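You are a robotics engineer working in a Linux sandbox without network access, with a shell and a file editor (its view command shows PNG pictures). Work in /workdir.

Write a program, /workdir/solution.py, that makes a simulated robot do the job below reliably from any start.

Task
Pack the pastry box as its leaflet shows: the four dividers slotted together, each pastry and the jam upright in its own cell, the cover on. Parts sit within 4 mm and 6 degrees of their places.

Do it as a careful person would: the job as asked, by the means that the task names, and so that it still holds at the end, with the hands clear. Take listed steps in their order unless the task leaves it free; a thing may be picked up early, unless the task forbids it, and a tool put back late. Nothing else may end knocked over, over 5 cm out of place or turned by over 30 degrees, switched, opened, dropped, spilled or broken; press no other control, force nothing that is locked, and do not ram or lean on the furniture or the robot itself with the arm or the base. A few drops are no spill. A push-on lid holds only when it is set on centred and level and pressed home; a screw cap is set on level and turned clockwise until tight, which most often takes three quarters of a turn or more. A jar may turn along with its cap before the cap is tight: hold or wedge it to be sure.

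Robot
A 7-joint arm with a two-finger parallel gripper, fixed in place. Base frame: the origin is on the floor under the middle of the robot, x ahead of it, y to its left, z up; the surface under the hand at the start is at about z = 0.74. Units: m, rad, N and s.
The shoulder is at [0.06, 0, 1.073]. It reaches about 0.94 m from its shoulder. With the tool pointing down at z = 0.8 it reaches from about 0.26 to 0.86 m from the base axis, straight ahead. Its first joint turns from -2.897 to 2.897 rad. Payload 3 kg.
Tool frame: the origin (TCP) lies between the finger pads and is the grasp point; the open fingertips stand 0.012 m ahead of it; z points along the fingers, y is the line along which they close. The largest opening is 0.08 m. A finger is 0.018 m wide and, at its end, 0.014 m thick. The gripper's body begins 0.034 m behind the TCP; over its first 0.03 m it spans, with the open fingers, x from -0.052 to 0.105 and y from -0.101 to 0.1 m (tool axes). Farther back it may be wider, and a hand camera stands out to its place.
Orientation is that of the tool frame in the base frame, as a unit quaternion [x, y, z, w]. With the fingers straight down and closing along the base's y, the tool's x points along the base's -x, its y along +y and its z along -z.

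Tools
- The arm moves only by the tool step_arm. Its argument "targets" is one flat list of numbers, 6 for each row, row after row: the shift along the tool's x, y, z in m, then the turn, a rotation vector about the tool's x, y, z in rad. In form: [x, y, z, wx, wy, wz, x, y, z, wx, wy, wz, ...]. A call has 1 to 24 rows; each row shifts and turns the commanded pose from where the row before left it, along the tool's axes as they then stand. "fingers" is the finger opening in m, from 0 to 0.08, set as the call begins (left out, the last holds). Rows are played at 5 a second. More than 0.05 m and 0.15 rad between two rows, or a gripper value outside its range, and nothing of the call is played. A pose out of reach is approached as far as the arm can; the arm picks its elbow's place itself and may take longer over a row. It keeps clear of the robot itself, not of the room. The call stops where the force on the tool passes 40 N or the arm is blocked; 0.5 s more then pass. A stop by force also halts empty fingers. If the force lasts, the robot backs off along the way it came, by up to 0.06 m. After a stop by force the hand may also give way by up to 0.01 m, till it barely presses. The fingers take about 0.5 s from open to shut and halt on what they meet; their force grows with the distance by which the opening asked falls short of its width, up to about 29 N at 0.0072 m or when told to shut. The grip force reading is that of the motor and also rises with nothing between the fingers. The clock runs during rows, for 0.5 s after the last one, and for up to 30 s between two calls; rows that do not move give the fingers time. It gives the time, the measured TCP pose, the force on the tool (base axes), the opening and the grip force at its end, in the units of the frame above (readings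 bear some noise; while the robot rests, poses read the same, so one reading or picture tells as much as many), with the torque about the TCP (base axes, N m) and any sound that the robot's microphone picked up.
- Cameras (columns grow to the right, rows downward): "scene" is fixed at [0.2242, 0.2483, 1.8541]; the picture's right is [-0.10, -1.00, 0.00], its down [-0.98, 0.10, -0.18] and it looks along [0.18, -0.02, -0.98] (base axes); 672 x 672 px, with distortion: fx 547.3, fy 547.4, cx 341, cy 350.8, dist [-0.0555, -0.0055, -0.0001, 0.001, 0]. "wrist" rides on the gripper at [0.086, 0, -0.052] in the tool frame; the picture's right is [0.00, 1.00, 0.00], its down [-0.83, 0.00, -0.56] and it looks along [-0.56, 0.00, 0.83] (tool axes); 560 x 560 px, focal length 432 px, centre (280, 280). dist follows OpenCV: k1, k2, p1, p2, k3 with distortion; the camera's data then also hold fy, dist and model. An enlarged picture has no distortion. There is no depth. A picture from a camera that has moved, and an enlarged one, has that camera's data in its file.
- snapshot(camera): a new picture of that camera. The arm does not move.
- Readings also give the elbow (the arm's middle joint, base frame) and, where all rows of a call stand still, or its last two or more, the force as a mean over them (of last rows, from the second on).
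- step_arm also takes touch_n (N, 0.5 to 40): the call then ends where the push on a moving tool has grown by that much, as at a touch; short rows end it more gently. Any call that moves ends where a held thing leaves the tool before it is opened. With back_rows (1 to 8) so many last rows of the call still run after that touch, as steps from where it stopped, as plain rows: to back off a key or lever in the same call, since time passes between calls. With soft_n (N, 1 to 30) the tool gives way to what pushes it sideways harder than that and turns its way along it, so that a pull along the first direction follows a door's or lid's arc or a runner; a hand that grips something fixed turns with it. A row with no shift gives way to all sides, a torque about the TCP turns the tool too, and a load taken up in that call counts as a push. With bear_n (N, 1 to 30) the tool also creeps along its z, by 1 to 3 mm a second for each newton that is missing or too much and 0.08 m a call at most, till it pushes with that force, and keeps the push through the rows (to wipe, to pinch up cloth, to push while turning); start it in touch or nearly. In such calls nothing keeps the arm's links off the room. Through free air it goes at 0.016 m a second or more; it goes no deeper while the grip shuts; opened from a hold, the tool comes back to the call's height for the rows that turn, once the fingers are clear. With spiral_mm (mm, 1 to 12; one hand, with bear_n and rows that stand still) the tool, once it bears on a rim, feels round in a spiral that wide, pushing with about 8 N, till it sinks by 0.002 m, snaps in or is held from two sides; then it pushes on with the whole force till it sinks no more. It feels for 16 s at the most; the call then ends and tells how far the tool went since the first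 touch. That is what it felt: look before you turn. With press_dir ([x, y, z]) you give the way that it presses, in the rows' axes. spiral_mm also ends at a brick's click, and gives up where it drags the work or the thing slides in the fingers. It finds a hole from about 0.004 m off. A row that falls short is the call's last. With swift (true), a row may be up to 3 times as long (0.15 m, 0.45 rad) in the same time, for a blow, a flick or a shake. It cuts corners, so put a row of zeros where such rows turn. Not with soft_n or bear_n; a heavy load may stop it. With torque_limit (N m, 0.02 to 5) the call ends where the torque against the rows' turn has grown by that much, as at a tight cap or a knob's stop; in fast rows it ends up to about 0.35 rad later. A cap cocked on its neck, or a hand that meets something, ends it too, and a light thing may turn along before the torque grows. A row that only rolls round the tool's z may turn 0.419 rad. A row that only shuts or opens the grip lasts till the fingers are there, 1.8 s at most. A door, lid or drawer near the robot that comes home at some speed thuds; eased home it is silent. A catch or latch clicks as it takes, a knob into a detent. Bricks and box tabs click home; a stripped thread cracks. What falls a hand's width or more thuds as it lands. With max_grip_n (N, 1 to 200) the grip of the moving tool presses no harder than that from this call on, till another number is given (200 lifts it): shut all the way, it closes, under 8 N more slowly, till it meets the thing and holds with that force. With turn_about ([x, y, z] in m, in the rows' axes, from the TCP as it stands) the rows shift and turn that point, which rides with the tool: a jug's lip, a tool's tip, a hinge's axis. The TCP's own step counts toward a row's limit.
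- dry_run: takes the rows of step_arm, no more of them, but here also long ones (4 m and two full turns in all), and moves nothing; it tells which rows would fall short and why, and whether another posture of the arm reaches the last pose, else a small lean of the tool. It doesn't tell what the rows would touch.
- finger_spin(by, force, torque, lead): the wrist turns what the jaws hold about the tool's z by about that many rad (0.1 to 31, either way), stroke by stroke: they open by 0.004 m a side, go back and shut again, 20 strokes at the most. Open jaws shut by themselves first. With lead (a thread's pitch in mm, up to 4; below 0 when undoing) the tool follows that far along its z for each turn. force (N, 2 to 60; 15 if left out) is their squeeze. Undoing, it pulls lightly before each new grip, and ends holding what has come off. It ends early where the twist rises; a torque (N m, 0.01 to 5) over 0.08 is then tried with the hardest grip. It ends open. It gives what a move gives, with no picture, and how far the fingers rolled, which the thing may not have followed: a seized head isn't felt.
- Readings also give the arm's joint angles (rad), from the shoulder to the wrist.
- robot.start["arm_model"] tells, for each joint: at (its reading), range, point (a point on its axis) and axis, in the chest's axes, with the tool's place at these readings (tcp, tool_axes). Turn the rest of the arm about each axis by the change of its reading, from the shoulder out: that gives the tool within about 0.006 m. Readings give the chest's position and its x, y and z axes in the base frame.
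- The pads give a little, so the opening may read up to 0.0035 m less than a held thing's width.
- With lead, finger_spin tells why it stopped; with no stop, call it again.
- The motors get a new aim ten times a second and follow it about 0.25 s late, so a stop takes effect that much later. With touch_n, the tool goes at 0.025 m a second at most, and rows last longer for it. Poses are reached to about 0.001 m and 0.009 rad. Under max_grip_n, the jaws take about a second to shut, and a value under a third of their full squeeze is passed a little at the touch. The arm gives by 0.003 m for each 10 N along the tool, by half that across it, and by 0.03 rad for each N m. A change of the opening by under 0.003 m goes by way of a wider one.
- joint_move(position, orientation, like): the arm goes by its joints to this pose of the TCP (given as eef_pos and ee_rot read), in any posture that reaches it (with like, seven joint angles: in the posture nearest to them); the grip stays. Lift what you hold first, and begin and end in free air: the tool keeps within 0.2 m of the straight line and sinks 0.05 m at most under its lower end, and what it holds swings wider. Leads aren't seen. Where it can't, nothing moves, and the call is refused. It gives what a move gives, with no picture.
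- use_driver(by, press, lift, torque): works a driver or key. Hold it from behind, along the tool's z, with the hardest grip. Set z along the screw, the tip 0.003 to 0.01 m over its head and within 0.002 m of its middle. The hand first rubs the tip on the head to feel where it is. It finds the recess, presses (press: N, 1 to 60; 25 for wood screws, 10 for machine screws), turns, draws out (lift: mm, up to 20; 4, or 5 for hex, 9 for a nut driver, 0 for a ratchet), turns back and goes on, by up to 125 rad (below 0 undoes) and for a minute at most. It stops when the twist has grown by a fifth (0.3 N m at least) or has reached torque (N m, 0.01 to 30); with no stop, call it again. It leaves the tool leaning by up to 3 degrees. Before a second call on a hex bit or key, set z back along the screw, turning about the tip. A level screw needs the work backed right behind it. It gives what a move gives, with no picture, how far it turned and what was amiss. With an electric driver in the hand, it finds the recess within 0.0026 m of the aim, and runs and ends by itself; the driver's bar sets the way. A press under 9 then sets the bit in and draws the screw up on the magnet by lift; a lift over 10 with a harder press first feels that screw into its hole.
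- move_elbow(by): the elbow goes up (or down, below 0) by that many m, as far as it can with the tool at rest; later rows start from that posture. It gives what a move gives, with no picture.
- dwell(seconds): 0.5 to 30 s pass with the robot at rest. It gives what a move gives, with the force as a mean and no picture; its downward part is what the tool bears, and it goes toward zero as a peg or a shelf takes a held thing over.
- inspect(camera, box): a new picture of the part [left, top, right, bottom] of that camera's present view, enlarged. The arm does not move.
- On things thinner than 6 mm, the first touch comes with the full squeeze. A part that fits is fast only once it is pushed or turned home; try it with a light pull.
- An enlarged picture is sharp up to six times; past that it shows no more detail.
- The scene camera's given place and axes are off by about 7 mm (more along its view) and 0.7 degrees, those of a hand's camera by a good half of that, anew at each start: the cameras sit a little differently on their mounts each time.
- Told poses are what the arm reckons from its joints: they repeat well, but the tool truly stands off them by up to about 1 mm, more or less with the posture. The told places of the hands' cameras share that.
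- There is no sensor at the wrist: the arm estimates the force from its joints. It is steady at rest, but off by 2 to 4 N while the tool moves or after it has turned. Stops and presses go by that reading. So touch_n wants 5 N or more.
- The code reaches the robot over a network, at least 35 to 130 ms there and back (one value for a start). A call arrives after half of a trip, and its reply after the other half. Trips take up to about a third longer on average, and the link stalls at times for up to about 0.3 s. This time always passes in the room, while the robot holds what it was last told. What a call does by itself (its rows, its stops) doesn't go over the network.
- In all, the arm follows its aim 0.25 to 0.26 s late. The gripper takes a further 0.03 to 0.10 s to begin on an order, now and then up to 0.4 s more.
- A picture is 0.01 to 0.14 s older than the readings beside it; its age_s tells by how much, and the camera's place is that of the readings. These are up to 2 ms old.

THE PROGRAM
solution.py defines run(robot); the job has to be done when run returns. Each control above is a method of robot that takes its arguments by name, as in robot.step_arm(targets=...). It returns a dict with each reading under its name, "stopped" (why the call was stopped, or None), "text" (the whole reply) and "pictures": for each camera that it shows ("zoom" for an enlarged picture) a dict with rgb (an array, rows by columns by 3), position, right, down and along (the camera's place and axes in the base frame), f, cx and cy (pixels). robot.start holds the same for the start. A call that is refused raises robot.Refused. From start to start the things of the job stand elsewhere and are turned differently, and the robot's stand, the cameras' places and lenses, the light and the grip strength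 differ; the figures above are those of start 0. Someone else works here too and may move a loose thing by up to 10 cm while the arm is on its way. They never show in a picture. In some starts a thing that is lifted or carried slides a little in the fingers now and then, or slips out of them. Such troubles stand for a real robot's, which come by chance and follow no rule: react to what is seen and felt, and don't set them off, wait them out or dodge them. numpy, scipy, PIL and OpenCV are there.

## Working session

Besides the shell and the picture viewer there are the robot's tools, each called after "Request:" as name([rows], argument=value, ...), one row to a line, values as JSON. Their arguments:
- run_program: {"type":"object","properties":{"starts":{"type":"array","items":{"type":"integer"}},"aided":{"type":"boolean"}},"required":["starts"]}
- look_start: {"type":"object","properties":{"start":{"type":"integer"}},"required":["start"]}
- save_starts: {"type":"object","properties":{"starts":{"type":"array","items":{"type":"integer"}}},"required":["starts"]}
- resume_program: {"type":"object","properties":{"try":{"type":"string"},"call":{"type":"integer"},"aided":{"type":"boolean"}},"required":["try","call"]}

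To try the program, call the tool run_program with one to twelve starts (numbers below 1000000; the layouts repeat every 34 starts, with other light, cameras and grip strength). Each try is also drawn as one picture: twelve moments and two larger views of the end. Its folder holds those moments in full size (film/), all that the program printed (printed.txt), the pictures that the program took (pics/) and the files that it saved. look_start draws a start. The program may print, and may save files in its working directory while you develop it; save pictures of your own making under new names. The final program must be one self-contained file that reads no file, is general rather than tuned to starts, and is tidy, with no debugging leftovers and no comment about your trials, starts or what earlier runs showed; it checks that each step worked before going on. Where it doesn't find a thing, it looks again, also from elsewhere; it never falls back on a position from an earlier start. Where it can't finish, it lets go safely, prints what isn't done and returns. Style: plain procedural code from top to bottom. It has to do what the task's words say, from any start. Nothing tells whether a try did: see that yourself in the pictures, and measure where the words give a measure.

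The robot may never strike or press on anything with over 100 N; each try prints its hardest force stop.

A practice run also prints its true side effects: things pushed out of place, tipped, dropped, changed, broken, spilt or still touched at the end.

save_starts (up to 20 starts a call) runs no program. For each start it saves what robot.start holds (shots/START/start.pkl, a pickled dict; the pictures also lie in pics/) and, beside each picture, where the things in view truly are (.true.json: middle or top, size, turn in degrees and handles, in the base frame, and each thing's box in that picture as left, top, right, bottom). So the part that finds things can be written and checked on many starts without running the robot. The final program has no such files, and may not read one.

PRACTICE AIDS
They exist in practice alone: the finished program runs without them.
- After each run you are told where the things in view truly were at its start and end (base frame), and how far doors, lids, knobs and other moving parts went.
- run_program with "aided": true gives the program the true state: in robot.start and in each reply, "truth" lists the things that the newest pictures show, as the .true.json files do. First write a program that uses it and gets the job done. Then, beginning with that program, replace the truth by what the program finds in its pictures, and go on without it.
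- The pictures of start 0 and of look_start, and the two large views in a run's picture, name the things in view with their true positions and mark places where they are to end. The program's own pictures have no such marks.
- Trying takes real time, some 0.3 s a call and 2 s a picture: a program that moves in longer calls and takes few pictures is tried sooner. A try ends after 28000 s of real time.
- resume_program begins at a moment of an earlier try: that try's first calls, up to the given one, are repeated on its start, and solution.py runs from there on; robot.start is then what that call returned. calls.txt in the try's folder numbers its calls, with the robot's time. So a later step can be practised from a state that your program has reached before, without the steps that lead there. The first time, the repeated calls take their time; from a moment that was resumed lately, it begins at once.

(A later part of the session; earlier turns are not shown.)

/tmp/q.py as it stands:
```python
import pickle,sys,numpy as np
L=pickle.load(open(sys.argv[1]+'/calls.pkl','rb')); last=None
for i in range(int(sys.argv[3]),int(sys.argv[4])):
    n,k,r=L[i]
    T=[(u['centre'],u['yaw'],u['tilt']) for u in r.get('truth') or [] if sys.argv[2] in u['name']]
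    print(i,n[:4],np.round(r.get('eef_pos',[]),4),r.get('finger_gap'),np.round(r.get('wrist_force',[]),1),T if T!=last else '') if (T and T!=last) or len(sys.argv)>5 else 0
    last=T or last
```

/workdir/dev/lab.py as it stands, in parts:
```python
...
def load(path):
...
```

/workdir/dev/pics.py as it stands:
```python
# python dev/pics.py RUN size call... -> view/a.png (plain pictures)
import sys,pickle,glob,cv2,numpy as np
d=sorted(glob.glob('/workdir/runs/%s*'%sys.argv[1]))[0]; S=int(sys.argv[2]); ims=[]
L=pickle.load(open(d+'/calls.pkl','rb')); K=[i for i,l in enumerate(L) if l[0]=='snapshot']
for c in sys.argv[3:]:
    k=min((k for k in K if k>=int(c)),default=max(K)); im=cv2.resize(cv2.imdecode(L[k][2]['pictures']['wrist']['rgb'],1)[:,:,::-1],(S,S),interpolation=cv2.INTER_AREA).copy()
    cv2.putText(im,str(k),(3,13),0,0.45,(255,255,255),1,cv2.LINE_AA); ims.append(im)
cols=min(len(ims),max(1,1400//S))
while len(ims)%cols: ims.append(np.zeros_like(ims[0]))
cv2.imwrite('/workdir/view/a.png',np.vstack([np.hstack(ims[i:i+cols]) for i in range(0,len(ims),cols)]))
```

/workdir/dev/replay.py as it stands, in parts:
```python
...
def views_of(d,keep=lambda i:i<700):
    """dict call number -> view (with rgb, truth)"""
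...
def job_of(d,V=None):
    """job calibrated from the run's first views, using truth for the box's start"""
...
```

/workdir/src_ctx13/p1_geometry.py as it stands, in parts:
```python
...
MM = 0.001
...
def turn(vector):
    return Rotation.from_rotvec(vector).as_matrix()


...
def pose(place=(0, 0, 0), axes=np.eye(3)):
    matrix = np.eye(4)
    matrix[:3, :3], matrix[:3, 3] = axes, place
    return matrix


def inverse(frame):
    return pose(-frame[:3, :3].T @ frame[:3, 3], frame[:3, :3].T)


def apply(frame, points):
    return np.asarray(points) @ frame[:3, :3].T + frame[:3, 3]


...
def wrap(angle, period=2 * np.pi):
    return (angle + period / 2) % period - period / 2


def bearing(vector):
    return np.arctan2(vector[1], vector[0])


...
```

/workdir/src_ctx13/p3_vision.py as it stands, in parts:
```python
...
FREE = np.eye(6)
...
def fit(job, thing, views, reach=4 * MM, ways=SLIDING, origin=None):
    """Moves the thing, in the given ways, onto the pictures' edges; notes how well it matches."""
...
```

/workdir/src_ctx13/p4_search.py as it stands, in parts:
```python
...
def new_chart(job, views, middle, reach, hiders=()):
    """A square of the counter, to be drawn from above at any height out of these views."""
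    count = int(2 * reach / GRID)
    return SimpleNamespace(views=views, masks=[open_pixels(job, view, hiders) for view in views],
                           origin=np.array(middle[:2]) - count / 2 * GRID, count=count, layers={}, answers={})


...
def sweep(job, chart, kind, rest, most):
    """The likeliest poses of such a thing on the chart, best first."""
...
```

```bash
cd /workdir && cat > dev/t76.py <<'E'
# divider tilt history
exec(open('/workdir/dev/lab.py').read())
import gc
for d in sorted(sum([glob.glob('/workdir/runs/%s*'%a) for a in sys.argv[1:]],[])):
    try: L=pickle.load(open(d+'/calls.pkl','rb'))
    except Exception: continue
    box=None; cells={}; out=[]
    for i,(n,k,r) in enumerate(L):
        if 'eef_pos' in r: tool=pose(r['eef_pos'],Rotation.from_quat(r['ee_rot']).as_matrix())
        T=r.get('truth') or []
        for u in T:
            if u['name']=='pastry box': box=pose(np.r_[u['centre'][:2],.74],turn(np.radians(u['yaw'])*Z))
        if box is None: continue
        for u in T:
            if 'divider' in u['name'] and u['centre'][2]<.7555:
                p=apply(inverse(box),u['centre'])[:2]/MM
                if max(abs(p))>45: continue
                key=(u['name'][:2],int(np.sign(p[int(u['name'][0]=='l')]))); tl=min(u['tilt'],180-u['tilt'])
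                if abs(cells.get(key,0)-tl)>=2:
                    t=inverse(box)@tool; tc=np.rint(t[:2,3]/MM).astype(int)
                    out.append('%d %s t%d tool%s z%.0f dir%.0f gap%.0f'%(i,key,tl,list(map(int,tc)),t[2,3]/MM-15,np.degrees(bearing(t[:3,1]))%180,r.get('finger_gap',0)/MM)); cells[key]=tl
    if out: print(os.path.basename(d),' | '.join(out[:6]))
    del L; gc.collect()
E
timeout 550 python dev/t76.py 022 025_start40 027 029; N=30 W=130 python dev/sum.py 029_start54 029_start35 | grep -v WAYOUT | grep -v "found box\|found cover"
```

```text
022_start18 164 ('sh', -1) t3 tool[33, 42] z5 dir179 gap2
025_start40 112 ('lo', 1) t4 tool[-31, 0] z5 dir180 gap2 | 135 ('lo', 1) t0 tool[32, 0] z5 dir180 gap2 | 529 ('lo', -1) t6 tool[-69, -18] z64 dir90 gap70 | 715 ('lo', -1) t4 tool[1, -1] z55 dir90 gap5
029_start10 245 ('lo', 1) t4 tool[-3, 52] z70 dir180 gap69 | 245 ('sh', -1) t2 tool[-3, 52] z70 dir180 gap69 | 245 ('sh', 1) t4 tool[-3, 52] z70 dir180 gap69 | 273 ('lo', 1) t6 tool[6, 3] z24 dir76 gap42 | 276 ('lo', 1) t3 tool[6, 3] z77 dir76 gap42 | 276 ('sh', 1) t2 tool[6, 3] z77 dir76 gap42
029_start2011 165 ('sh', -1) t2 tool[32, -1] z5 dir0 gap2
029_start35 276 ('lo', 1) t6 tool[3, 16] z73 dir0 gap70
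029_start54 428 ('lo', -1) t7 tool[10, -42] z74 dir180 gap70 | 428 ('lo', 1) t2 tool[10, -42] z74 dir180 gap70 | 458 ('lo', 1) t0 tool[-5, -5] z23 dir126 gap38
== 029_start35 fills 24 4 END real 1825s The box is packed.
   155 SABOTAGE tilt croissant
   156 TRUE mini croissant now [0.646, 0.141, 0.756] -126.0 108 nearest old 73 mm
   156 lose crois@[628 88 803] m0.71 s0.84 err[-29 -42 51] -105deg tilt108
   175 found crois@[659 139 762] m0.63 s1.00 err[0 0 0] -4deg tilt113 TUMBLED115
   189 hold crois@[383 437 796] m0.74 s0.84 err[1 -0 1] -1deg tilt1 gap 36.5 CHANGED 0.8
   274 SABOTAGE drop jam
   275 TRUE mini jam pot now [0.48, 0.354, 0.816] 150.0 0 nearest old 29 mm
   276 TRUE mini jam pot now [0.503, 0.368, 0.763] 88.0 91 nearest old 59 mm
   277 lose jam@[457 375 796] m0.68 s0.45 err[-46 7 54] tilt91
   293 found jam@[482 370 763] m0.77 s1.00 err[0 1 -0] tilt91 TUMBLED90
   297 grasp jam@[482 370 763] m0.77 s1.00 err[-0 1 -0] tilt91 u-3 tip18 across7 lean0 spin1.7 r0.58 cost5.3 gap71 TUMBLED90 PARK[0.463 0
   306 put_away held
   314 lose jam@[458 508 754] m0.50 s0.66 err[0 17 8] tilt91
   332 found jam@[452 492 760] m0.78 s1.00 err[0 -0 -0] tilt91 TUMBLED90
   336 grasp jam@[453 493 760] m0.72 s0.91 err[1 0 -0] tilt91 u-1 tip14 across50 lean14 spin1.2 r0.64 cost3.0 gap66 TUMBLED90 PARK[0.409 
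   352 lose jam@[408 525 753] m0.42 s0.71 err[23 8 8] tilt91
   368 found jam@[391 522 759] m0.78 s1.00 err[0 0 -1] tilt91 TUMBLED89
   371 grasp jam@[392 522 759] m0.72 s0.96 err[1 0 -1] tilt91 u-1 tip11 across113 lean12 spin-0.2 r0.60 cost2.1 gap57 TUMBLED89 PARK[0.39
   386 lose jam@[397 524 749] m0.86 s0.89 err[10 -19 7]
   415 STOP stopped in row 5: the held thing left the tool; the commanded pose is [0.3920 0.5348 0.8290] [-0.1 0.6 -0.5] 0.0197
   416 lose jam@[392 535 795] m0.68 s0.53 err[-34 -7 56] tilt91
   434 found jam@[406 539 759] m0.75 s1.00 err[1 0 -0] tilt91 TUMBLED90
   438 grasp jam@[406 538 759] m0.61 s0.93 err[0 -0 -0] tilt91 u2 tip-2 across52 lean12 spin2.1 r0.64 cost2.3 gap57 TUMBLED90 PARK[0.394 
   453 lose jam@[395 522 749] m0.89 s0.85 err[19 -13 7]
   490 hold jam@[436 374 792] m0.76 s0.52 err[-0 -0 0] gap 38.3 CHANGED 3.3
   538 SABOTAGE tilt chocolate roll
   539 TRUE mini chocolate roll now [0.619, 0.382, 0.763] -34.0 95 nearest old 37 mm
   539 lose choco@[643 369 790] m0.73 s0.74 err[12 -7 34] 2deg tilt95
   ... 6 more
== 029_start54 fills 21 2 END real 1649s The box is packed.
   34 = get_bearings missing ['long divider', 'short divider', 'jam'] (221s)
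   38 OUT ["out of reach, approached as far as the arm can: row 23 (row 23: the arm would meet the robot's body; short by 0.008 m and 0.
   39 OUT ["out of reach, approached as far as the arm can: row 1 (row 1: the arm would meet the robot's body; short by 0.01 m and 0.122
   40 OUT ["out of reach, approached as far as the arm can: row 1 (row 1: the arm would meet the robot's body; short by 0.0 m and 0.105 
   42 OUT ["out of reach, approached as far as the arm can: row 2 (row 2: the arm would meet the robot's body; short by 0.007 m and 0.08
   43 OUT ["out of reach, approached as far as the arm can: row 1 (row 1: the arm would meet the robot's body; short by 0.0 m and 0.105 
   58 = find_missing ['long divider', 'short divider'] (72s)
   184 SABOTAGE drop croissant
   185 TRUE mini croissant now [0.348, 0.467, 0.811] -151.0 1 nearest old 30 mm
   186 TRUE mini croissant now [0.352, 0.438, 0.761] -161.0 110 nearest old 58 mm
   187 lose crois@[325 449 795] m0.74 s0.85 err[-27 11 50] 9deg tilt110
   205 found crois@[345 452 766] m0.61 s1.00 err[0 0 1] -0deg tilt110 TUMBLED102
   208 grasp crois@[345 452 766] m0.61 s1.00 err[-0 1 1] 0deg tilt110 u-12 tip8 across147 lean0 spin1.1 r0.53 cost4.5 gap59 TUMBLED102 PA
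   223 lose crois@[371 603 752] m0.54 s0.75 err[17 -12 10] 15deg
   278 STOP stopped in row 5: the held thing left the tool; the commanded pose is [0.6788 0.4425 0.8254] [0.1 -0.2 0.0] 0.0208
   279 lose swirl@[679 442 795] m0.83 s0.74 err[10 -12 55]
   312 hold swirl@[291 416 794] m0.83 s0.74 err[0 0 1] tilt1 gap 40.3 CHANGED 1.0
   363 SABOTAGE tilt brioche
   364 TRUE mini brioche now [0.47, 0.215, 0.763] 57.0 79 nearest old 37 mm
   364 lose brioc@[494 215 792] m0.74 s0.72 err[9 12 34] tilt79
   389 found brioc@[489 206 757] m0.66 s1.00 err[0 0 0] tilt75 TUMBLED72
   426 SABOTAGE drop jam
   427 TRUE mini jam pot now [0.257, 0.446, 0.815] 55.0 0 nearest old 30 mm
   428 TRUE mini jam pot now [0.269, 0.469, 0.769] 45.0 64 nearest old 53 mm
   429 lose jam@[246 476 795] m0.77 s0.72 err[-23 7 46] tilt64
   445 found jam@[262 459 764] m0.57 s1.00 err[3 6 4] tilt64 TUMBLED64
   452 grasp jam@[262 459 764] m0.57 s1.00 err[2 6 4] tilt64 u0 tip11 across5 lean0 spin3.0 r0.52 cost1.0 gap56 TUMBLED64 PARK[0.251 0.62
   466 hold jam@[253 623 804] m0.55 s1.00 err[2 0 5] tilt27 gap 37.8 CHANGED 2.4
   ... 4 more
```

```bash
cd /workdir && cat src/p4_search.py; sed -n '/^def cover_model/,/^def pan_model/p' src/p2_models.py
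```

```text
# ---------------------------------------------------------------- searching pictures for things

GRID = 2.5 * MM
WAIST = 16 * MM * Z


def open_pixels(job, view, hiders):
    """The part of a picture that neither the fingers nor these things cover."""
    mask = np.ones(view.maps.shape[:2], np.uint8)
    solids = [(view.tool, grown(finger_blocks(view.gap), job.doubt))]
    for frame, blocks in solids + [(thing.pose, MODELS[thing.kind].blocks) for thing in hiders]:
        for points in corners(frame, blocks).reshape(-1, 8, 3):
            if apply(inverse(eye(job, view)), points)[:, 2].min() > 5 * MM:
                cv2.fillConvexPoly(mask, cv2.convexHull(project(job, view, points).astype(np.int32)), 0)
    return cv2.erode(mask, np.ones((7, 7)), borderValue=0)


def skin(job, thing, view):
    """Points on the surface of a pastry, one for every few pixels in which this view shows it."""
    camera = inverse(thing.pose) @ eye(job, view)
    pixels = 4 * np.argwhere((open_pixels(job, view, []) > open_pixels(job, view, [thing]))[::4, ::4])[:, ::-1]
    rays = np.c_[(pixels - view.centre) / view.f, np.ones(len(pixels))] @ camera[:3, :3].T
    depth = np.full(len(rays), np.inf)
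    for points, _ in MODELS[thing.kind].lumps:
        faces = ConvexHull(points).equations
        slant = rays @ faces[:, :3].T
        meets = (0.8 * MM - faces @ camera[:, 3]) / slant
        enter, leave = np.where(slant < 0, meets, -np.inf).max(1), np.where(slant > 0, meets, np.inf).min(1)
        depth = np.minimum(depth, np.where(enter < leave, enter, np.inf))
    return apply(thing.pose, camera[:3, 3] + (rays * depth[:, None])[np.isfinite(depth)])


def fine_lines(view):
    """The pattern of fine lines that a view shows, whatever the light."""
    maps = cv2.GaussianBlur(view.maps, (0, 0), 1.2)
    steep = np.minimum(np.hypot(cv2.Sobel(maps, cv2.CV_32F, 0, 1), cv2.Sobel(maps, cv2.CV_32F, 1, 0)).sum(2), 0.6)
    return cv2.GaussianBlur(steep, (0, 0), 1.5) - cv2.GaussianBlur(steep, (0, 0), 6)


def slide_between(job, first, second):
    """How the held pastry has shifted and turned in the plane of the pads from one view to another."""
    def pattern(lines, slide):
        pixels = project(job, first, apply(first.tool @ slide, local)[None]).astype(np.float32)
        found = cv2.remap(lines, pixels, None, cv2.INTER_LINEAR)[0]
        return unit(found - found.mean())

    points = skin(job, new_thing(job.held.kind, first.tool @ job.hold), first)
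    local = apply(inverse(first.tool), points)
    local = local[in_sight(job, first, points, job.held) & in_sight(job, second, apply(second.tool, local), job.held)]
    if len(local) < 150:
        return np.eye(4)
    before, lines, best = pattern(fine_lines(first), np.eye(4)), fine_lines(second), np.zeros(3)
    for size, ticks in ((1.3, (4, 4, 9)), (0.5, (2, 2, 2)), (0.2, (2, 2, 2))):
        steps = best + size * np.array(list(itertools.product(*(range(-k, k + 1) for k in ticks))))
        slides = [pose((x * MM, 0, (z + 10) * MM), turn(0.05 * a * Y)) @ pose(-10 * MM * Z) for x, z, a in steps]
        alike = np.array([pattern(lines, slide) @ before for slide in slides])
        index = np.argmax(alike - 0.004 * np.linalg.norm(steps, axis=1))
        best = steps[index]
    return slides[index] if alike[index] > pattern(lines, np.eye(4)) @ before + 0.12 else np.eye(4)


def new_chart(job, views, middle, reach, hiders=()):
    """A square of the counter, to be drawn from above at any height out of these views."""
    count = int(2 * reach / GRID)
    return SimpleNamespace(views=views, masks=[open_pixels(job, view, hiders) for view in views],
                           origin=np.array(middle[:2]) - count / 2 * GRID, count=count, layers={}, answers={})


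def layer(job, chart, height):
    """Colours and their slopes on a level plane, each spot from the view that sees it most steeply."""
    if height not in chart.layers:
        steps = np.arange(chart.count) * GRID
        spots = np.dstack([*np.meshgrid(chart.origin[0] + steps, chart.origin[1] + steps),
                           np.full((chart.count,) * 2, job.table + height * MM)]).astype(np.float32)
        drawn, best = np.zeros((chart.count, chart.count, 9), np.float32), np.full(spots.shape[:2], np.inf)
        for view, mask in zip(chart.views, chart.masks):
            camera = eye(job, view)[:3, 3]
            pixels = np.clip(project(job, view, spots), -9, 2000).astype(np.float32)
            smooth = cv2.GaussianBlur(view.maps, (0, 0), 0.3 * GRID * view.f / (camera[2] - job.table))
            colours = cv2.remap(smooth, pixels, None, cv2.INTER_LINEAR)
            colours -= np.float32([view.usual[0], job.neutral[1], 0])
            far = np.hypot(spots[..., 0] - camera[0], spots[..., 1] - camera[1]) + 0.3 * camera[2]
            use = (cv2.remap(mask, pixels, None, cv2.INTER_NEAREST) > 0) & (far < best)
            slopes = [cv2.Sobel(colours, cv2.CV_32F, *way, scale=0.25) for way in ((1, 0), (0, 1))]
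            np.copyto(drawn, np.dstack([colours, *slopes]), where=use[..., None])
            best[use] = far[use]
        chart.layers[height] = np.ascontiguousarray(drawn.transpose(2, 0, 1)), np.isfinite(best)
    return chart.layers[height]


def has_colour(colour, light, redness):
    """From 0 to 1, given brightness and redness over what is usual in the picture."""
    return np.clip((-redness / 0.3 - 0.5, (redness - 0.08) / 0.15, light / 0.3 - 0.3)[colour], 0, 1)


def answer(job, chart, height, style, heading):
    """How well each spot shows an edge of this contrast and heading, or with no heading this colour."""
    key = height, style, heading
    if key not in chart.answers:
        drawn, known = layer(job, chart, height)
        if heading is None:
            worth = has_colour(style, drawn[0], drawn[1])
        else:
            c, s = np.float32(level(heading * np.pi / 12)[:2])
            across, along = c * drawn[3:6] + s * drawn[6:], c * drawn[6:] - s * drawn[3:6]
            weights = CONTRASTS[style]
            strength = (np.tensordot(weights[:3], across, 1) + np.tensordot(weights[3:], np.abs(across), 1)
                        - 1.5 * np.tensordot(np.abs(weights[:3]) + weights[3:], np.abs(along), 1))
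            worth = cv2.blur(cv2.dilate(np.clip(strength / 0.2, 0, 1), np.ones((3, 3))), (2, 2))
        chart.answers[key] = np.pad(np.uint8(100 * np.where(known, worth, 0.25)), 100, constant_values=25)
    return chart.answers[key]


def marks_of(job, kind, rest):
    """What a thing lying so shows from above: rows of (x, y, height, style, heading, weight)."""
    above = SimpleNamespace(tool=pose(Z, turn(np.pi * X)) @ inverse(job.mount), f=1000, centre=np.zeros(2))
    rows = visible_edges(job, new_thing(kind, rest), above)
    rows = rows[np.abs(rows[:, 5]) < 0.6]
    rows = rows[np.linspace(0, len(rows) - 1, min(len(rows), 90)).astype(int)]
    normal = np.cross(rows[:, 3:6], Z)
    normal *= np.where(np.sum(normal * rows[:, 6:9], axis=1, keepdims=True) < 0, -1, 1)
    patches = MODELS[kind].patches
    return np.vstack([np.c_[rows[:, :3], rows[:, 9], bearing(normal.T), np.full(len(rows), 1 / len(rows))],
                      np.c_[apply(rest, patches[:, :3]), patches[:, 3], np.full(len(patches), np.nan), patches[:, 4]]])


def sweep(job, chart, kind, rest, most):
    """The likeliest poses of such a thing on the chart, best first."""
    shape, marks = MODELS[kind], marks_of(job, kind, rest)
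    period = shape.period if abs(rest[2, 2]) > 0.99 else 2 * np.pi
    coarse = 6 if shape.size < 0.15 else 12
    heights = [int(h) for h in np.rint(marks[:, 2] / MM / coarse) * coarse]
    best, facing = np.full((chart.count,) * 2, -np.inf, np.float32), np.zeros((chart.count,) * 2)
    for angle in np.linspace(0, period, max(1, int(period * shape.size / (5 * MM))), endpoint=False):
        cells = np.clip(np.rint(marks[:, :2] @ turn(angle * Z)[:2, :2].T / GRID), -100, 100).astype(int) + 100
        score = np.zeros_like(best)
        for weight in np.unique(marks[:, 5]):
            total = np.zeros(best.shape, np.uint16)
            for i in np.nonzero(marks[:, 5] == weight)[0]:
                heading = None if np.isnan(marks[i, 4]) else round((marks[i, 4] + angle) * 12 / np.pi) % 24
                x, y = cells[i]
                total += answer(job, chart, heights[i], int(marks[i, 3]), heading)[y:y + chart.count, x:x + chart.count]
            score += total * np.float32(weight / 100)
        facing[score > best] = angle
        best = np.maximum(best, score)
    found = []
    ys, xs = np.nonzero(best == ndimage.maximum_filter(best, 9))
    for i in np.argsort(-best[ys, xs]):
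        place = np.r_[chart.origin + GRID * np.array([xs[i], ys[i]]), job.table]
        thing = new_thing(kind, pose(place, turn(facing[ys[i], xs[i]] * Z)) @ rest)
        thing.score = best[ys[i], xs[i]] / np.maximum(marks[:, 5], 0).sum()
        if all(spread(thing.pose, other.pose) > 12 * MM for other in found):
            found.append(thing)
        if len(found) == most:
            break
    return found


def missing(job, kind):
    return COUNTS[kind] - sum(thing.kind == kind for thing in job.things)


def lacking(job, kinds, family):
    return [kind for kind in family if kind in kinds and missing(job, kind)]


def known(job, kind):
    return next((thing for thing in job.things if thing.kind == kind), None)


def ground(job, place):
    """The height of what a thing at this place stands on."""
    for kind, half, height in (("box", (93, 78), 3), ("pan", (115, 128), 1.3), ("rack", (68, 62), 2)):
        holder = known(job, kind)
        if holder and np.all(np.abs(apply(inverse(holder.pose), place)[:2]) < np.array(half) * MM):
            return job.table + height * MM
    return job.table


def settle(job, thing):
    """Sets a part's height by what it stands on."""
    if thing.kind in DIVIDERS + PASTRIES:
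        rest = max(MODELS[thing.kind].rests, key=lambda rest: rest[2, :3] @ thing.pose[2, :3])
        thing.pose = shifted(thing.pose, (ground(job, thing.pose[:3, 3]) + rest[2, 3] - thing.pose[2, 3]) * Z)
    return thing


def judge(job, thing, views, reach, ways=SLIDING):
    """Fits a pastry, and lowers its match as far as its top looks unlike its kind."""
    fit(job, thing, views, reach, ways, apply(thing.pose, WAIST))
    thing.match *= likeness(job, thing, views)
    return thing


def fit_large(job, thing, views):
    """Until the camera is calibrated the views disagree, and the best of them judges the match."""
    fit(job, fit(job, thing, views, 20 * MM), views, 6 * MM)
    if job.doubt > MM and thing.seen:
        twins = [fit(job, new_thing(thing.kind, thing.pose), [view], 10 * MM) for view in views]
        thing.match = max(twin.match * min(1, twin.seen / (0.8 * thing.seen)) for twin in twins)
    return thing


def upright_at(job, views, place, kind):
    """Upright pastries of this kind, facing every way, fitted to what lies at this place."""
    guesses = [settle(job, new_thing(kind, pose(place, turn(angle * Z))))
               for angle in np.arange(0, max(MODELS[kind].period, 0.1), np.pi / 4)]
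    return [judge(job, guess, views, 9 * MM) for guess in guesses if likeness(job, guess, views) > 0.45]


def filling(job, thing, views):
    """From a half to 1, how far every baked lump of a pastry shows brown within its outline."""
    shares = [1]
    for points, contrast in MODELS[thing.kind].lumps:
        inner = apply(thing.pose, 0.7 * points[::5] + 0.3 * points.mean(0))
        brown = [has_colour(IS_BROWN, 0, sample(view, project(job, view, inner)[None])[0, :, 1] - job.neutral[1] - 0.12)
                 for view in views]
        shares.append(np.mean(brown) if contrast == BAKED else 1)
    return 0.5 + 0.5 * min(shares)


def roll_in(job, thing, views, reaches):
    """Turns and shifts a pastry from far off onto the strongest edges near its outline."""
    stiffness = np.repeat([1, MODELS[thing.kind].size ** 2], 3) / (8 * MM) ** 2
    for reach in np.array(reaches) * MM:
        found, middle = probe(job, thing, views, reach), apply(thing.pose, WAIST)
        if found is None:
            break
        offset, strength = peaks(found)
        step = solve(slopes_of(found, middle), offset, strength, np.full(len(offset), reach / 3), stiffness)
        thing.pose = moved(thing.pose, step, middle)
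        sunk = ground(job, middle) - apply(thing.pose, crust(thing.kind)[::4])[:, 2].min()
        thing.pose = shifted(thing.pose, max(0, sunk - MM) * Z)
        thing.match = np.mean(np.minimum(strength / 0.12, 1) * np.exp(-8 * (offset / reach) ** 2))
    thing.match *= likeness(job, thing, views) ** 0.3 * filling(job, thing, views)
    return thing


def lying_at(job, views, place, kind):
    """Pastries of this kind, tipped every way, fitted to what lies at this place; the best first."""
    def best(guesses):
        return sorted(guesses, key=lambda guess: -guess.match)

    middle, guesses = np.r_[place[:2], ground(job, place) + 0.02], []
    for reaches in ((14, 10, 8, 6), (8, 8, 6, 6)):
        guesses += [roll_in(job, new_thing(kind, pose(middle, axes) @ pose(-WAIST)), views, reaches)
                    for axes in Rotation.create_group("I").as_matrix()]
        middle = apply(best(guesses)[0].pose, WAIST)
    guesses = [roll_in(job, guess, views, (6, 6, 4, 4)) for guess in best(guesses)[:16]]
    guesses = [judge(job, guess, views, 0, FREE) for guess in best(guesses)[:8] + upright_at(job, views, place, kind)]
    for guess in guesses:
        guess.match *= filling(job, guess, views)
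    return best(guess for guess in guesses
                if -4 * MM < apply(guess.pose, crust(kind))[:, 2].min() - ground(job, place) < 30 * MM)


def has_room(job, guess, play=0):
    """Whether a guess keeps out of the counter and of the known things, and repeats none of them."""
    mates = [other for other in job.things if guess.kind in DIVIDERS and other.kind in DIVIDERS]
    overlap = -room_of(job, guess.pose, MODELS[guess.kind].blocks, mates)
    if guess.kind in DIVIDERS:
        overlap = max(overlap, job.table - corners(guess.pose, MODELS[guess.kind].blocks)[:, 2].min())
    return (overlap - play < (2.5 if guess.kind in DIVIDERS else 6 if is_upright(guess) else 9) * MM
            and not any(alongside(guess, other) for other in mates))


def admit(job, guesses, least):
    """Adds the best of these guesses to the known things, as far as such things are missing."""
    for guess in sorted(guesses, key=lambda guess: -credit(job, guess)):
        in_view = 0.25 if guess.kind in LARGE else 0.45
        if credit(job, guess) > least and missing(job, guess.kind) and guess.seen > in_view and has_room(job, guess):
            job.things.append(guess)


def credit(job, guess):
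    """A guess's match, lowered where it lies far from the other things of the job."""
    holder = (guess.kind in PASTRIES and known(job, "pan")) or known(job, "box")
    return guess.match - (2 * max(0, spread(holder.pose, guess.pose) - 0.46) if holder else 0)


def alongside(a, b):
    """Whether two dividers would be much the same piece."""
    local = inverse(a.pose) @ b.pose
    return abs(local[0, 0]) > 0.9 and abs(local[0, 3]) < 0.12 and np.hypot(*local[1:3, 3]) < 9 * MM


def pastry_spots(job, chart):
    """Places on the chart where something like a pastry lies and none is known, the likeliest first."""
    spots = [spot for kind in ("brioche", "jam", "chocolate roll") for spot in sweep(job, chart, kind, np.eye(4), 14)]
    taken, found = [thing.pose @ pose(WAIST) for thing in job.things if thing.kind in PASTRIES], []
    for spot in sorted(spots, key=lambda spot: -spot.score):
        if all(spread(spot.pose, place) > 12 * MM for place in taken):
            taken.append(spot.pose)
            found.append(spot)
    return found


def fit_fallen(job, thing, views, reaches):
    """Fits a divider that may be tilted, and lowers its match as far as it is hidden or not brown."""
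    for reach in reaches:
        fit(job, thing, views, reach * MM, np.kron(np.eye(2), thing.pose[:3, :3].T)[[0, 1, 2, 4, 5]])
    spine = apply(thing.pose, np.linspace(-0.95, 0.95, 24)[:, None] * MODELS[thing.kind].size * X + 5 * MM * Z)
    redness = np.concatenate([sample(view, project(job, view, spine)[None])[0, in_sight(job, view, spine, thing), 1]
                              for view in views] + [[0]])
    thing.match *= has_colour(IS_BROWN, 0, redness - job.neutral[1] - 0.12).mean() * min(1, thing.seen / 0.75)
    return thing


def fallen_dividers(job, chart, kind):
    """Dividers of this kind, upright or flat, that may lie on top of other things; the best first."""
    guesses = []
    for rest, (rise, pitch) in itertools.product(MODELS[kind].rests, ((4, 0), (15, 0.15), (22, 0))):
        spots = sweep(job, chart, kind, pose(rise * MM * Z, turn(pitch * Y)) @ rest, 40)
        spots = [spot for spot in spots if has_room(job, spot, 12 * MM)]
        guesses += [fit_fallen(job, spot, chart.views, (12, 4)) for spot in spots[:10]]
    for _ in range(2):
        guesses = sorted(guesses, key=lambda guess: -guess.match)[:12]
        for guess, pitch, slide in itertools.product(guesses[:4], (-0.12, 0, 0.12), (-0.025, 0, 0.025)):
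            along = guess.pose[:3, 0]
            start = moved(guess.pose, np.r_[slide * along, pitch * np.cross(Z, along)], guess.pose[:3, 3])
            guesses.append(fit_fallen(job, new_thing(kind, start), chart.views, (12, 4)))
    return sorted((guess for guess in guesses if has_room(job, guess)), key=lambda guess: -guess.match)


def find_upright(job, chart, kinds):
    """Finds the missing dividers and pastries of these kinds that stand upright."""
    admit(job, [fit(job, settle(job, guess), chart.views, 9 * MM) for kind in lacking(job, kinds, DIVIDERS)
                for guess in sweep(job, chart, kind, MODELS[kind].rests[0], 12)], 0.78)
    if kinds := lacking(job, kinds, PASTRIES):
        admit(job, [guess for spot in pastry_spots(job, chart) if spot.score > 0.6
                    for kind in kinds for guess in upright_at(job, chart.views, spot.pose[:3, 3], kind)], 0.7)


def discover(job, views, middle, reach, kinds):
    """Searches the views for the missing things of these kinds, from the large to the small."""
    chart = new_chart(job, views, middle, reach)
    for kind in lacking(job, kinds, LARGE):
        guesses = sweep(job, chart, kind, MODELS[kind].rests[0], 4)
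        admit(job, [fit_large(job, guess, views) for guess in guesses if guess.score > 0.5], 0.6)
        if kind == "cover" and known(job, kind):
            read_heading(job, known(job, kind), views)
    chart = new_chart(job, views, middle, reach, [t for t in job.things if t.kind in ("leaflet", "cover")])
    find_upright(job, chart, kinds)
    return chart
def cover_model():
    edges = outline(100, 85, 49.3, GREEN, 3) + outline(100, 85, 0, GREEN, 3, step=14)
    edges += outline(90, 75, 49.3, BRIGHT, 10) + outline(88, 73, 49.3, BRIGHT, 10, -1)
    for x, y in itertools.product((-100, 100), (-85, 85)):
        edges += edge((x, y, 3), (x, y, 46), (x / 100, y / 85, 0), GREEN)
    patches = patch((-75, -50, 50, 75), (-62, -15, 15, 62), 49.3, IS_GREEN, 0.6)
    return model([(0, 0, 24.6, 100, 85, 24.6), (0, 0, 63.6, 40, 2.5, 14.4)], edges, patches)


def pan_model():
```

```bash
cd /workdir && timeout 100 python dev/pics.py 029_start32 460 570 573 576; cat dev/replay.py | head -60; timeout 100 python /tmp/q.py runs/029_start32 cover 540 572 all
```

```text
# usage: exec after lab.py; replay(run_dir, stop_at_call) -> job at that call (raises Stop inside)
class Stop(BaseException): pass
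class Fake:
    replay=1
    class Refused(Exception): pass
    def __init__(s,d,stop=10**9):
        s.L=pickle.load(open(d+'/calls.pkl','rb')); s.i=0; s.stop=stop; s.start=s.full(s.L[0][2])
    def full(s,r):
        r=dict(r); r['pictures']={k:dict(p,rgb=cv2.imdecode(p['rgb'],1)) for k,p in r.get('pictures',{}).items()}; return r
    def __getattr__(s,name):
        def call(**k):
            s.i+=1
            if s.i>s.stop or s.i>=len(s.L): raise Stop()
            n,k0,r=s.L[s.i]
            if n!=name: print('DIVERGED at',s.i,n,name); raise Stop()
            return s.full(r)
        return call
def rundir(x): return '/workdir/runs/'+x if os.path.isdir('/workdir/runs/'+x) else sorted(glob.glob('/workdir/runs/%s*'%x))[-1] if not os.path.isdir(x) else x
def views_of(d,keep=lambda i:i<700):
    """dict call number -> view (with rgb, truth)"""
    L=pickle.load(open(rundir(d)+'/calls.pkl','rb')); V={}; last=L[0][2]
    for i,(n,k,r) in enumerate(L):
        if 'eef_pos' in r: last=r
        if n=='snapshot' and 'wrist' in r['pictures'] and keep(i):
            p=dict(r['pictures']['wrist']); p['rgb']=cv2.imdecode(p['rgb'],1)
            v=new_view(p,last['eef_pos'],last['finger_gap']); v.rgb=p['rgb']; v.truth=r.get('truth'); v.n=i; V[i]=v
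    return V
def job_of(d,V=None):
    """job calibrated from the run's first views, using truth for the box's start"""
    V=V or views_of(d); first=[V[k] for k in sorted(V)[:13]]
    T=[]
    for v in first:
        for t in v.truth or []:
            if not any(t['name']==u['name'] and np.linalg.norm(np.array(t['centre'])-u['centre'])<.003 for u in T): T.append(t)
    T=true_things(T); box=[t for t in T if t.kind=='box'][0]
    job=SimpleNamespace(mount=MOUNT.copy(),things=[],doubt=.004,table=.74,mistakes=[],held=None,lost=[],neutral=np.median([v.usual for v in first[:5]],axis=0))
    b=new_thing('box',box.pose.copy()); job.q=calibrate(job,b,first); job.doubt=.001; job.box=b
    return job,V,T
540 step [0.3421 0.4096 0.807 ] 0.0214 [-0.4 -0.9 -0.4] [([0.342, 0.409, 0.779], 46.0, 0)]
541 step [0.3421 0.4096 0.8069] 0.0047 [-0.1 -0.6  0.8] [([0.341, 0.41, 0.779], 46.0, 0)]
542 step [0.3421 0.4097 0.8069] 0.0047 [-0.4 -0.4  0.8] 
543 step [0.3419 0.4088 0.8615] 0.0 [-0.5 -0.5 -0.5] [([0.339, 0.411, 0.779], 45.0, 0)]
544 step [0.342  0.4089 0.8615] 0.08 [-0.8 -0.4 -0.4] 
545 step [0.3311 0.3926 1.0109] 0.08 [-2.3 -0.5 -1.2] 
546 snap [] None [] 
547 step [0.3478 0.4194 1.0119] 0.08 [-0.7 -0.5  1.8] 
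548 step [0.352  0.4252 1.0116] 0.08 [1.2 1.  1.7] 
549 snap [] None [] 
550 step [0.352  0.4252 1.0115] 0.08 [1.  1.4 1.3] 
551 step [0.5454 0.2863 0.973 ] 0.08 [-0.1 -0.4  2.3] 
552 snap [] None [] 
553 step [0.5317 0.2788 0.9723] 0.08 [-0.2  0.5  0.1] 
554 step [0.5283 0.2762 0.9722] 0.08 [-0.1 -0.3 -0.9] 
555 snap [] None [] 
556 step [0.5283 0.2762 0.9722] 0.08 [-0.6 -0.5 -1.1] 
557 step [0.3339 0.4025 0.9721] 0.08 [-0.1  0.6 -0.6] 
558 snap [] None [] 
559 step [0.3396 0.4103 0.8768] 0.08 [0.5 0.  0.6] 
560 snap [] None [] 
561 step [0.3408 0.4105 0.8771] 0.0214 [0.  0.  0.2] 
562 step [0.3407 0.4105 0.8771] 0.0214 [0.3 0.  0.6] 
563 step [0.3399 0.4114 0.8067] 0.0214 [-1.4 -0.3  1.1] 
564 step [0.3399 0.4113 0.8066] 0.0047 [-2.1  0.1  1. ] 
565 step [0.3399 0.4113 0.8066] 0.0047 [-1.2 -0.2  0.6] 
566 step [0.3395 0.4106 0.862 ] 0.0047 [-0.6 -1.6 -2.1] [([0.338, 0.411, 0.835], 45.0, 0)]
567 step [0.4749 0.3367 0.8627] 0.0 [-0.9  0.1  0.5] [([0.405, 0.383, 0.794], 53.0, 10)]
568 step [0.4747 0.3372 0.8627] 0.08 [-0.4  0.5  0.1] 
569 step [0.4657 0.32   1.0115] 0.08 [-0.9  0.7 -0.7] 
570 snap [] None [] 
571 step [0.4868 0.3472 1.0116] 0.08 [-1.  -0.8  0.7] 
```

View /workdir/view/a.png

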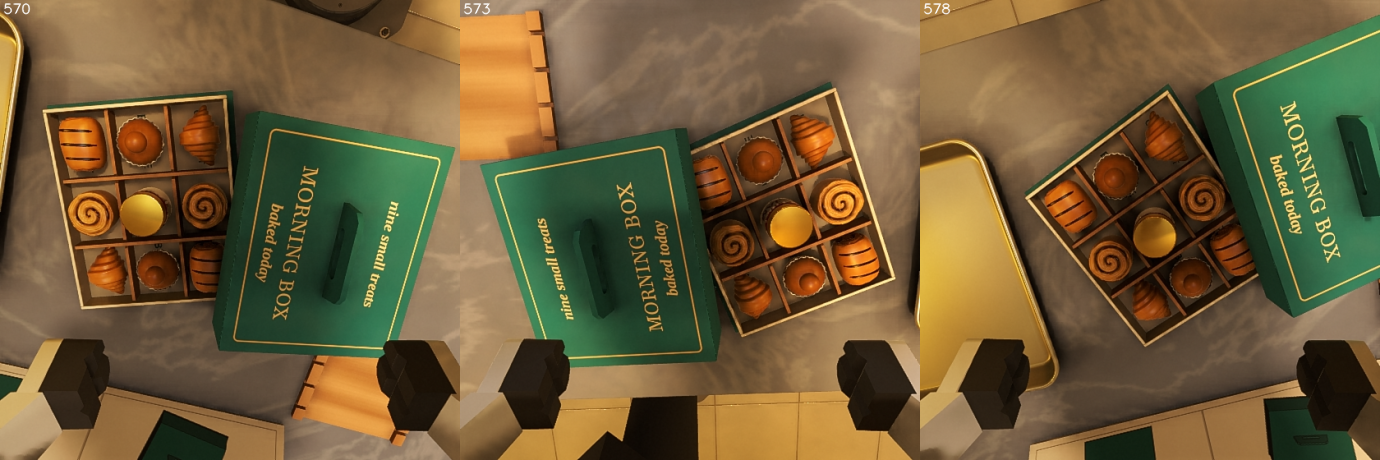

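```bash
cd /workdir && sed -n '/^MODELS = /,$p' src/p2_models.py | tail -42; sed -n 1,45p src/p2_models.py; cat > dev/t77.py <<'E'
exec(open('/workdir/dev/lab.py').read()); exec(open('/workdir/dev/replay.py').read())
V=views_of('029_start32',lambda i:i<32 or 545<i<660); job,V,T=job_of('029_start32',V)
job.things=[job.box]
print(sorted(k for k in V if k>500))
for ks in ((546,549),(570,573),(570,),(578,)):
    views=[V[k] for k in ks if k in V]; t0=time.time()
    u=[u for u in views[0].truth if u['name']=='box cover'][0]
    chart=new_chart(job,views,(.475,.337),.3)
    G=[g for rise in (0,18,36) for g in sweep(job,chart,'cover',pose(rise*MM*Z),2)]
    for g in G:
        s=g.score
        for reach in (24,12,5): fit(job,g,views,reach*MM,FREE,apply(g.pose,49*MM*Z))
        print(ks,'%.2f m%.2f s%.2f'%(s,g.match,g.seen),np.round((apply(g.pose,39*MM*Z)-u['centre'])/MM,1),'tilt %.1f'%np.degrees(np.arccos(min(1,g.pose[2,2]))),u['tilt'],'%.0f'%wrap(np.degrees(bearing(g.pose[:3,0]))-u['yaw'],180))
    print(time.time()-t0)
E
timeout 500 python dev/t77.py
```

```text
MODELS = {"box": box_model(), "cover": cover_model(), "pan": pan_model(), "rack": rack_model(),
          "leaflet": leaflet_model(),
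          "long divider": divider_model(92, *SLOTS["long divider"]),
          "short divider": divider_model(77, *SLOTS["short divider"]),
          "croissant": croissant_model(), "chocolate roll": roll_model(), "swirl": swirl_model(),
          "brioche": brioche_model(), "jam": jam_model()}


@functools.cache
def crust(kind):
    """Points all over the surface of a pastry."""
    faces = np.vstack([points[ConvexHull(points).simplices] for points, _ in MODELS[kind].lumps])
    shares = np.array([share for share in itertools.product(range(13), repeat=3) if sum(share) == 12]) / 12
    points = (shares @ faces).reshape(-1, 3)
    return points[np.unique(np.rint(points / (2.2 * MM)), axis=0, return_index=True)[1]]


def new_thing(kind, where):
    """The tag, which comes first, makes two things equal only if they are the same."""
    return SimpleNamespace(tag=object(), kind=kind, pose=where, match=0.0, seen=0.0, studied=False,
                           origin=None, spoilt=[])


def is_upright(thing):
    return thing.pose[2, 2] > 0.97


def is_flat(thing):
    return thing.kind in DIVIDERS and abs(thing.pose[2, 1]) > 0.9


def finger_blocks(gap):
    blocks = []
    for s in (-1, 1):
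        blocks += [(0, s * (gap / 2 + 7 * MM), 1.5 * MM, 9 * MM, 7 * MM, 10.5 * MM),
                   (0, s * (gap / 2 + 12 * MM), -13 * MM, 10 * MM, 8 * MM, 5 * MM),
                   (0, s * (gap / 2 + 17 * MM), -29 * MM, 10.5 * MM, 9.5 * MM, 11 * MM)]
    return np.array(blocks)


# ---------------------------------------------------------------- models of the things

# How brightness, redness and yellowness change across an edge, from the thing outward:
# three weights for the signed changes, three for changes either way.
GREEN, BRIGHT, DARK, BAKED, PLAIN = range(5)
CONTRASTS = np.array([[0.2, 1.0, 0.0, 0.0, 0.0, 0.0],
                      [-1.0, 0.0, 0.0, 0.0, 0.0, 0.0],
                      [1.0, 0.0, 0.0, 0.0, 0.0, 0.0],
                      [0.0, -1.0, -0.15, 0.3, 0.0, 0.0],
                      [0.0, 0.0, 0.0, 0.8, 0.8, 0.1]], np.float32)
IS_GREEN, IS_BROWN, IS_PALE = range(3)

TABLE = 0.74
FLOOR = 3 * MM
INSIDE = np.array([93, 78]) * MM
CELL = np.array([63, 53, 0]) * MM
LARGE = ("leaflet", "box", "cover", "pan", "rack")
DIVIDERS = ("long divider", "short divider")
PASTRIES = ("croissant", "swirl", "chocolate roll", "brioche", "jam")
ROWS = (("croissant", "swirl", "chocolate roll"),
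        ("brioche", "jam", "brioche"),
        ("chocolate roll", "swirl", "croissant"))
COUNTS = {"leaflet": 1, "box": 1, "cover": 1, "pan": 1, "rack": 1, "long divider": 2, "short divider": 2,
          "croissant": 2, "swirl": 2, "chocolate roll": 2, "brioche": 2, "jam": 1}

# How far a divider's slots are from its middle, and whether they open upward or downward in the box.
SLOTS = {"long divider": (31.5, 1), "short divider": (26.5, -1)}

# Spots of the print that are lighter than the spots half a turn from them.
PRINTS = {"box": [(x, 0, 3) for x in (-64.5, -54, -38, -10.5, 59.5, 70)] + [(17, 51, 3), (17, -53, 3)],
          "cover": [(x, -59, 49.3) for x in range(-30, 31, 2)] + [(x, -34, 49.3) for x in range(-64, 65, 4)]}

# A pastry's top and foot: the height, and the ranges of how deep its dark lines are, how red and how yellow it is.
FACES = {"croissant": [(27, (0.08, 0.45), (0.28, 0.75), (0.3, 3)), (0, (0.05, 0.3), (0.28, 0.75), (0.3, 3))],
         "chocolate roll": [(29, (0.2, 3), (0.28, 0.75), (0.3, 3)), (0, (0.001, 0.1), (0.28, 0.75), (0.3, 3))],
         "swirl": [(29, (0.22, 3), (0.14, 0.5), (0.3, 3)), (0, (0.001, 0.08), (0.25, 0.6), (0.3, 3))],
         "brioche": [(28, (0.04, 0.35), (0.42, 0.85), (0.3, 3)), (0, (0.001, 0.2), (0.42, 0.85), (0.3, 3))],
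         "jam": [(42, (0.001, 0.05), (-0.12, 0.45), (0.3, 3)), (0, (0.001, 0.14), (0.55, 3), (-1, 0.6))]}


def edge(a, b, out, contrast, step=7):
    """Rows of (point, tangent, outward direction, contrast) along a straight edge."""
    a, b = np.array(a, float), np.array(b, float)
    count = max(1, round(np.linalg.norm(b - a) / step))
    return [np.r_[(a + (b - a) * (i + 0.5) / count) * MM, unit(b - a), out, contrast]
[546, 549, 552, 555, 558, 560, 570, 573, 575, 578, 582, 584, 586, 590, 594, 598, 602, 605, 608, 611, 613, 616, 620, 622, 624, 626, 630, 636, 639, 642, 645, 647, 650, 654, 656, 658]
(546, 549) 1.00 m0.93 s1.00 [ 0.8 -0.3 -0.3] tilt 0.1 0 -0
(546, 549) 0.60 m0.27 s1.00 [ 58.  -57.9  -2. ] tilt 2.7 0 -0
(546, 549) 0.97 m0.93 s1.00 [ 0.8 -0.3 -0.3] tilt 0.1 0 -0
(546, 549) 0.60 m0.27 s1.00 [ 56.2 -55.9   0.2] tilt 0.9 0 0
(546, 549) 0.86 m0.93 s1.00 [ 0.8 -0.3 -0.3] tilt 0.1 0 -0
(546, 549) 0.64 m0.23 s1.00 [ 33.6 -34.6  11.2] tilt 6.6 0 -0
5.4474937915802
(570, 573) 0.95 m0.79 s0.95 [ 0.7 -0.1  0.4] tilt 9.9 10 -0
(570, 573) 0.63 m0.79 s0.95 [ 0.7 -0.1  0.4] tilt 9.9 10 -0
(570, 573) 0.92 m0.79 s0.95 [ 0.7 -0.1  0.4] tilt 9.9 10 -0
(570, 573) 0.64 m0.37 s0.84 [-24.3  19.2  -4.9] tilt 9.7 10 -1
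(570, 573) 0.89 m0.79 s0.95 [ 0.7 -0.1  0.4] tilt 9.9 10 -0
(570, 573) 0.64 m0.45 s0.84 [-14.4  11.   -5.3] tilt 6.0 10 -0
4.785134315490723
(570,) 0.84 m0.80 s0.94 [0.8 0.  0.4] tilt 9.8 10 -0
(570,) 0.75 m0.54 s0.94 [ -7.4 -14.6 -26.5] tilt 5.0 10 89
(570,) 0.88 m0.80 s0.94 [0.8 0.  0.3] tilt 9.8 10 -0
(570,) 0.64 m0.44 s0.85 [-15.6  11.4 -14.4] tilt 9.8 10 -1
(570,) 0.80 m0.80 s0.94 [0.8 0.  0.4] tilt 9.8 10 -0
(570,) 0.49 m0.37 s1.00 [ 86.6 -95.5  31.7] tilt 0.6 10 -77
2.749431610107422
(578,) 0.63 m0.74 s0.61 [1.  0.1 0.1] tilt 10.3 10 -0
(578,) 0.59 m0.32 s0.92 [ 36.9 -31.1 -36.3] tilt 5.7 10 -1
(578,) 0.65 m0.74 s0.61 [0.9 0.1 0.7] tilt 10.0 10 -0
(578,) 0.58 m0.29 s0.81 [ 48.  -36.2  15.8] tilt 6.7 10 -1
(578,) 0.61 m0.74 s0.61 [0.9 0.1 0.5] tilt 10.0 10 -0
(578,) 0.61 m0.39 s0.66 [ 22.4 -16.5   9.3] tilt 9.2 10 -1
2.21571683883667
```

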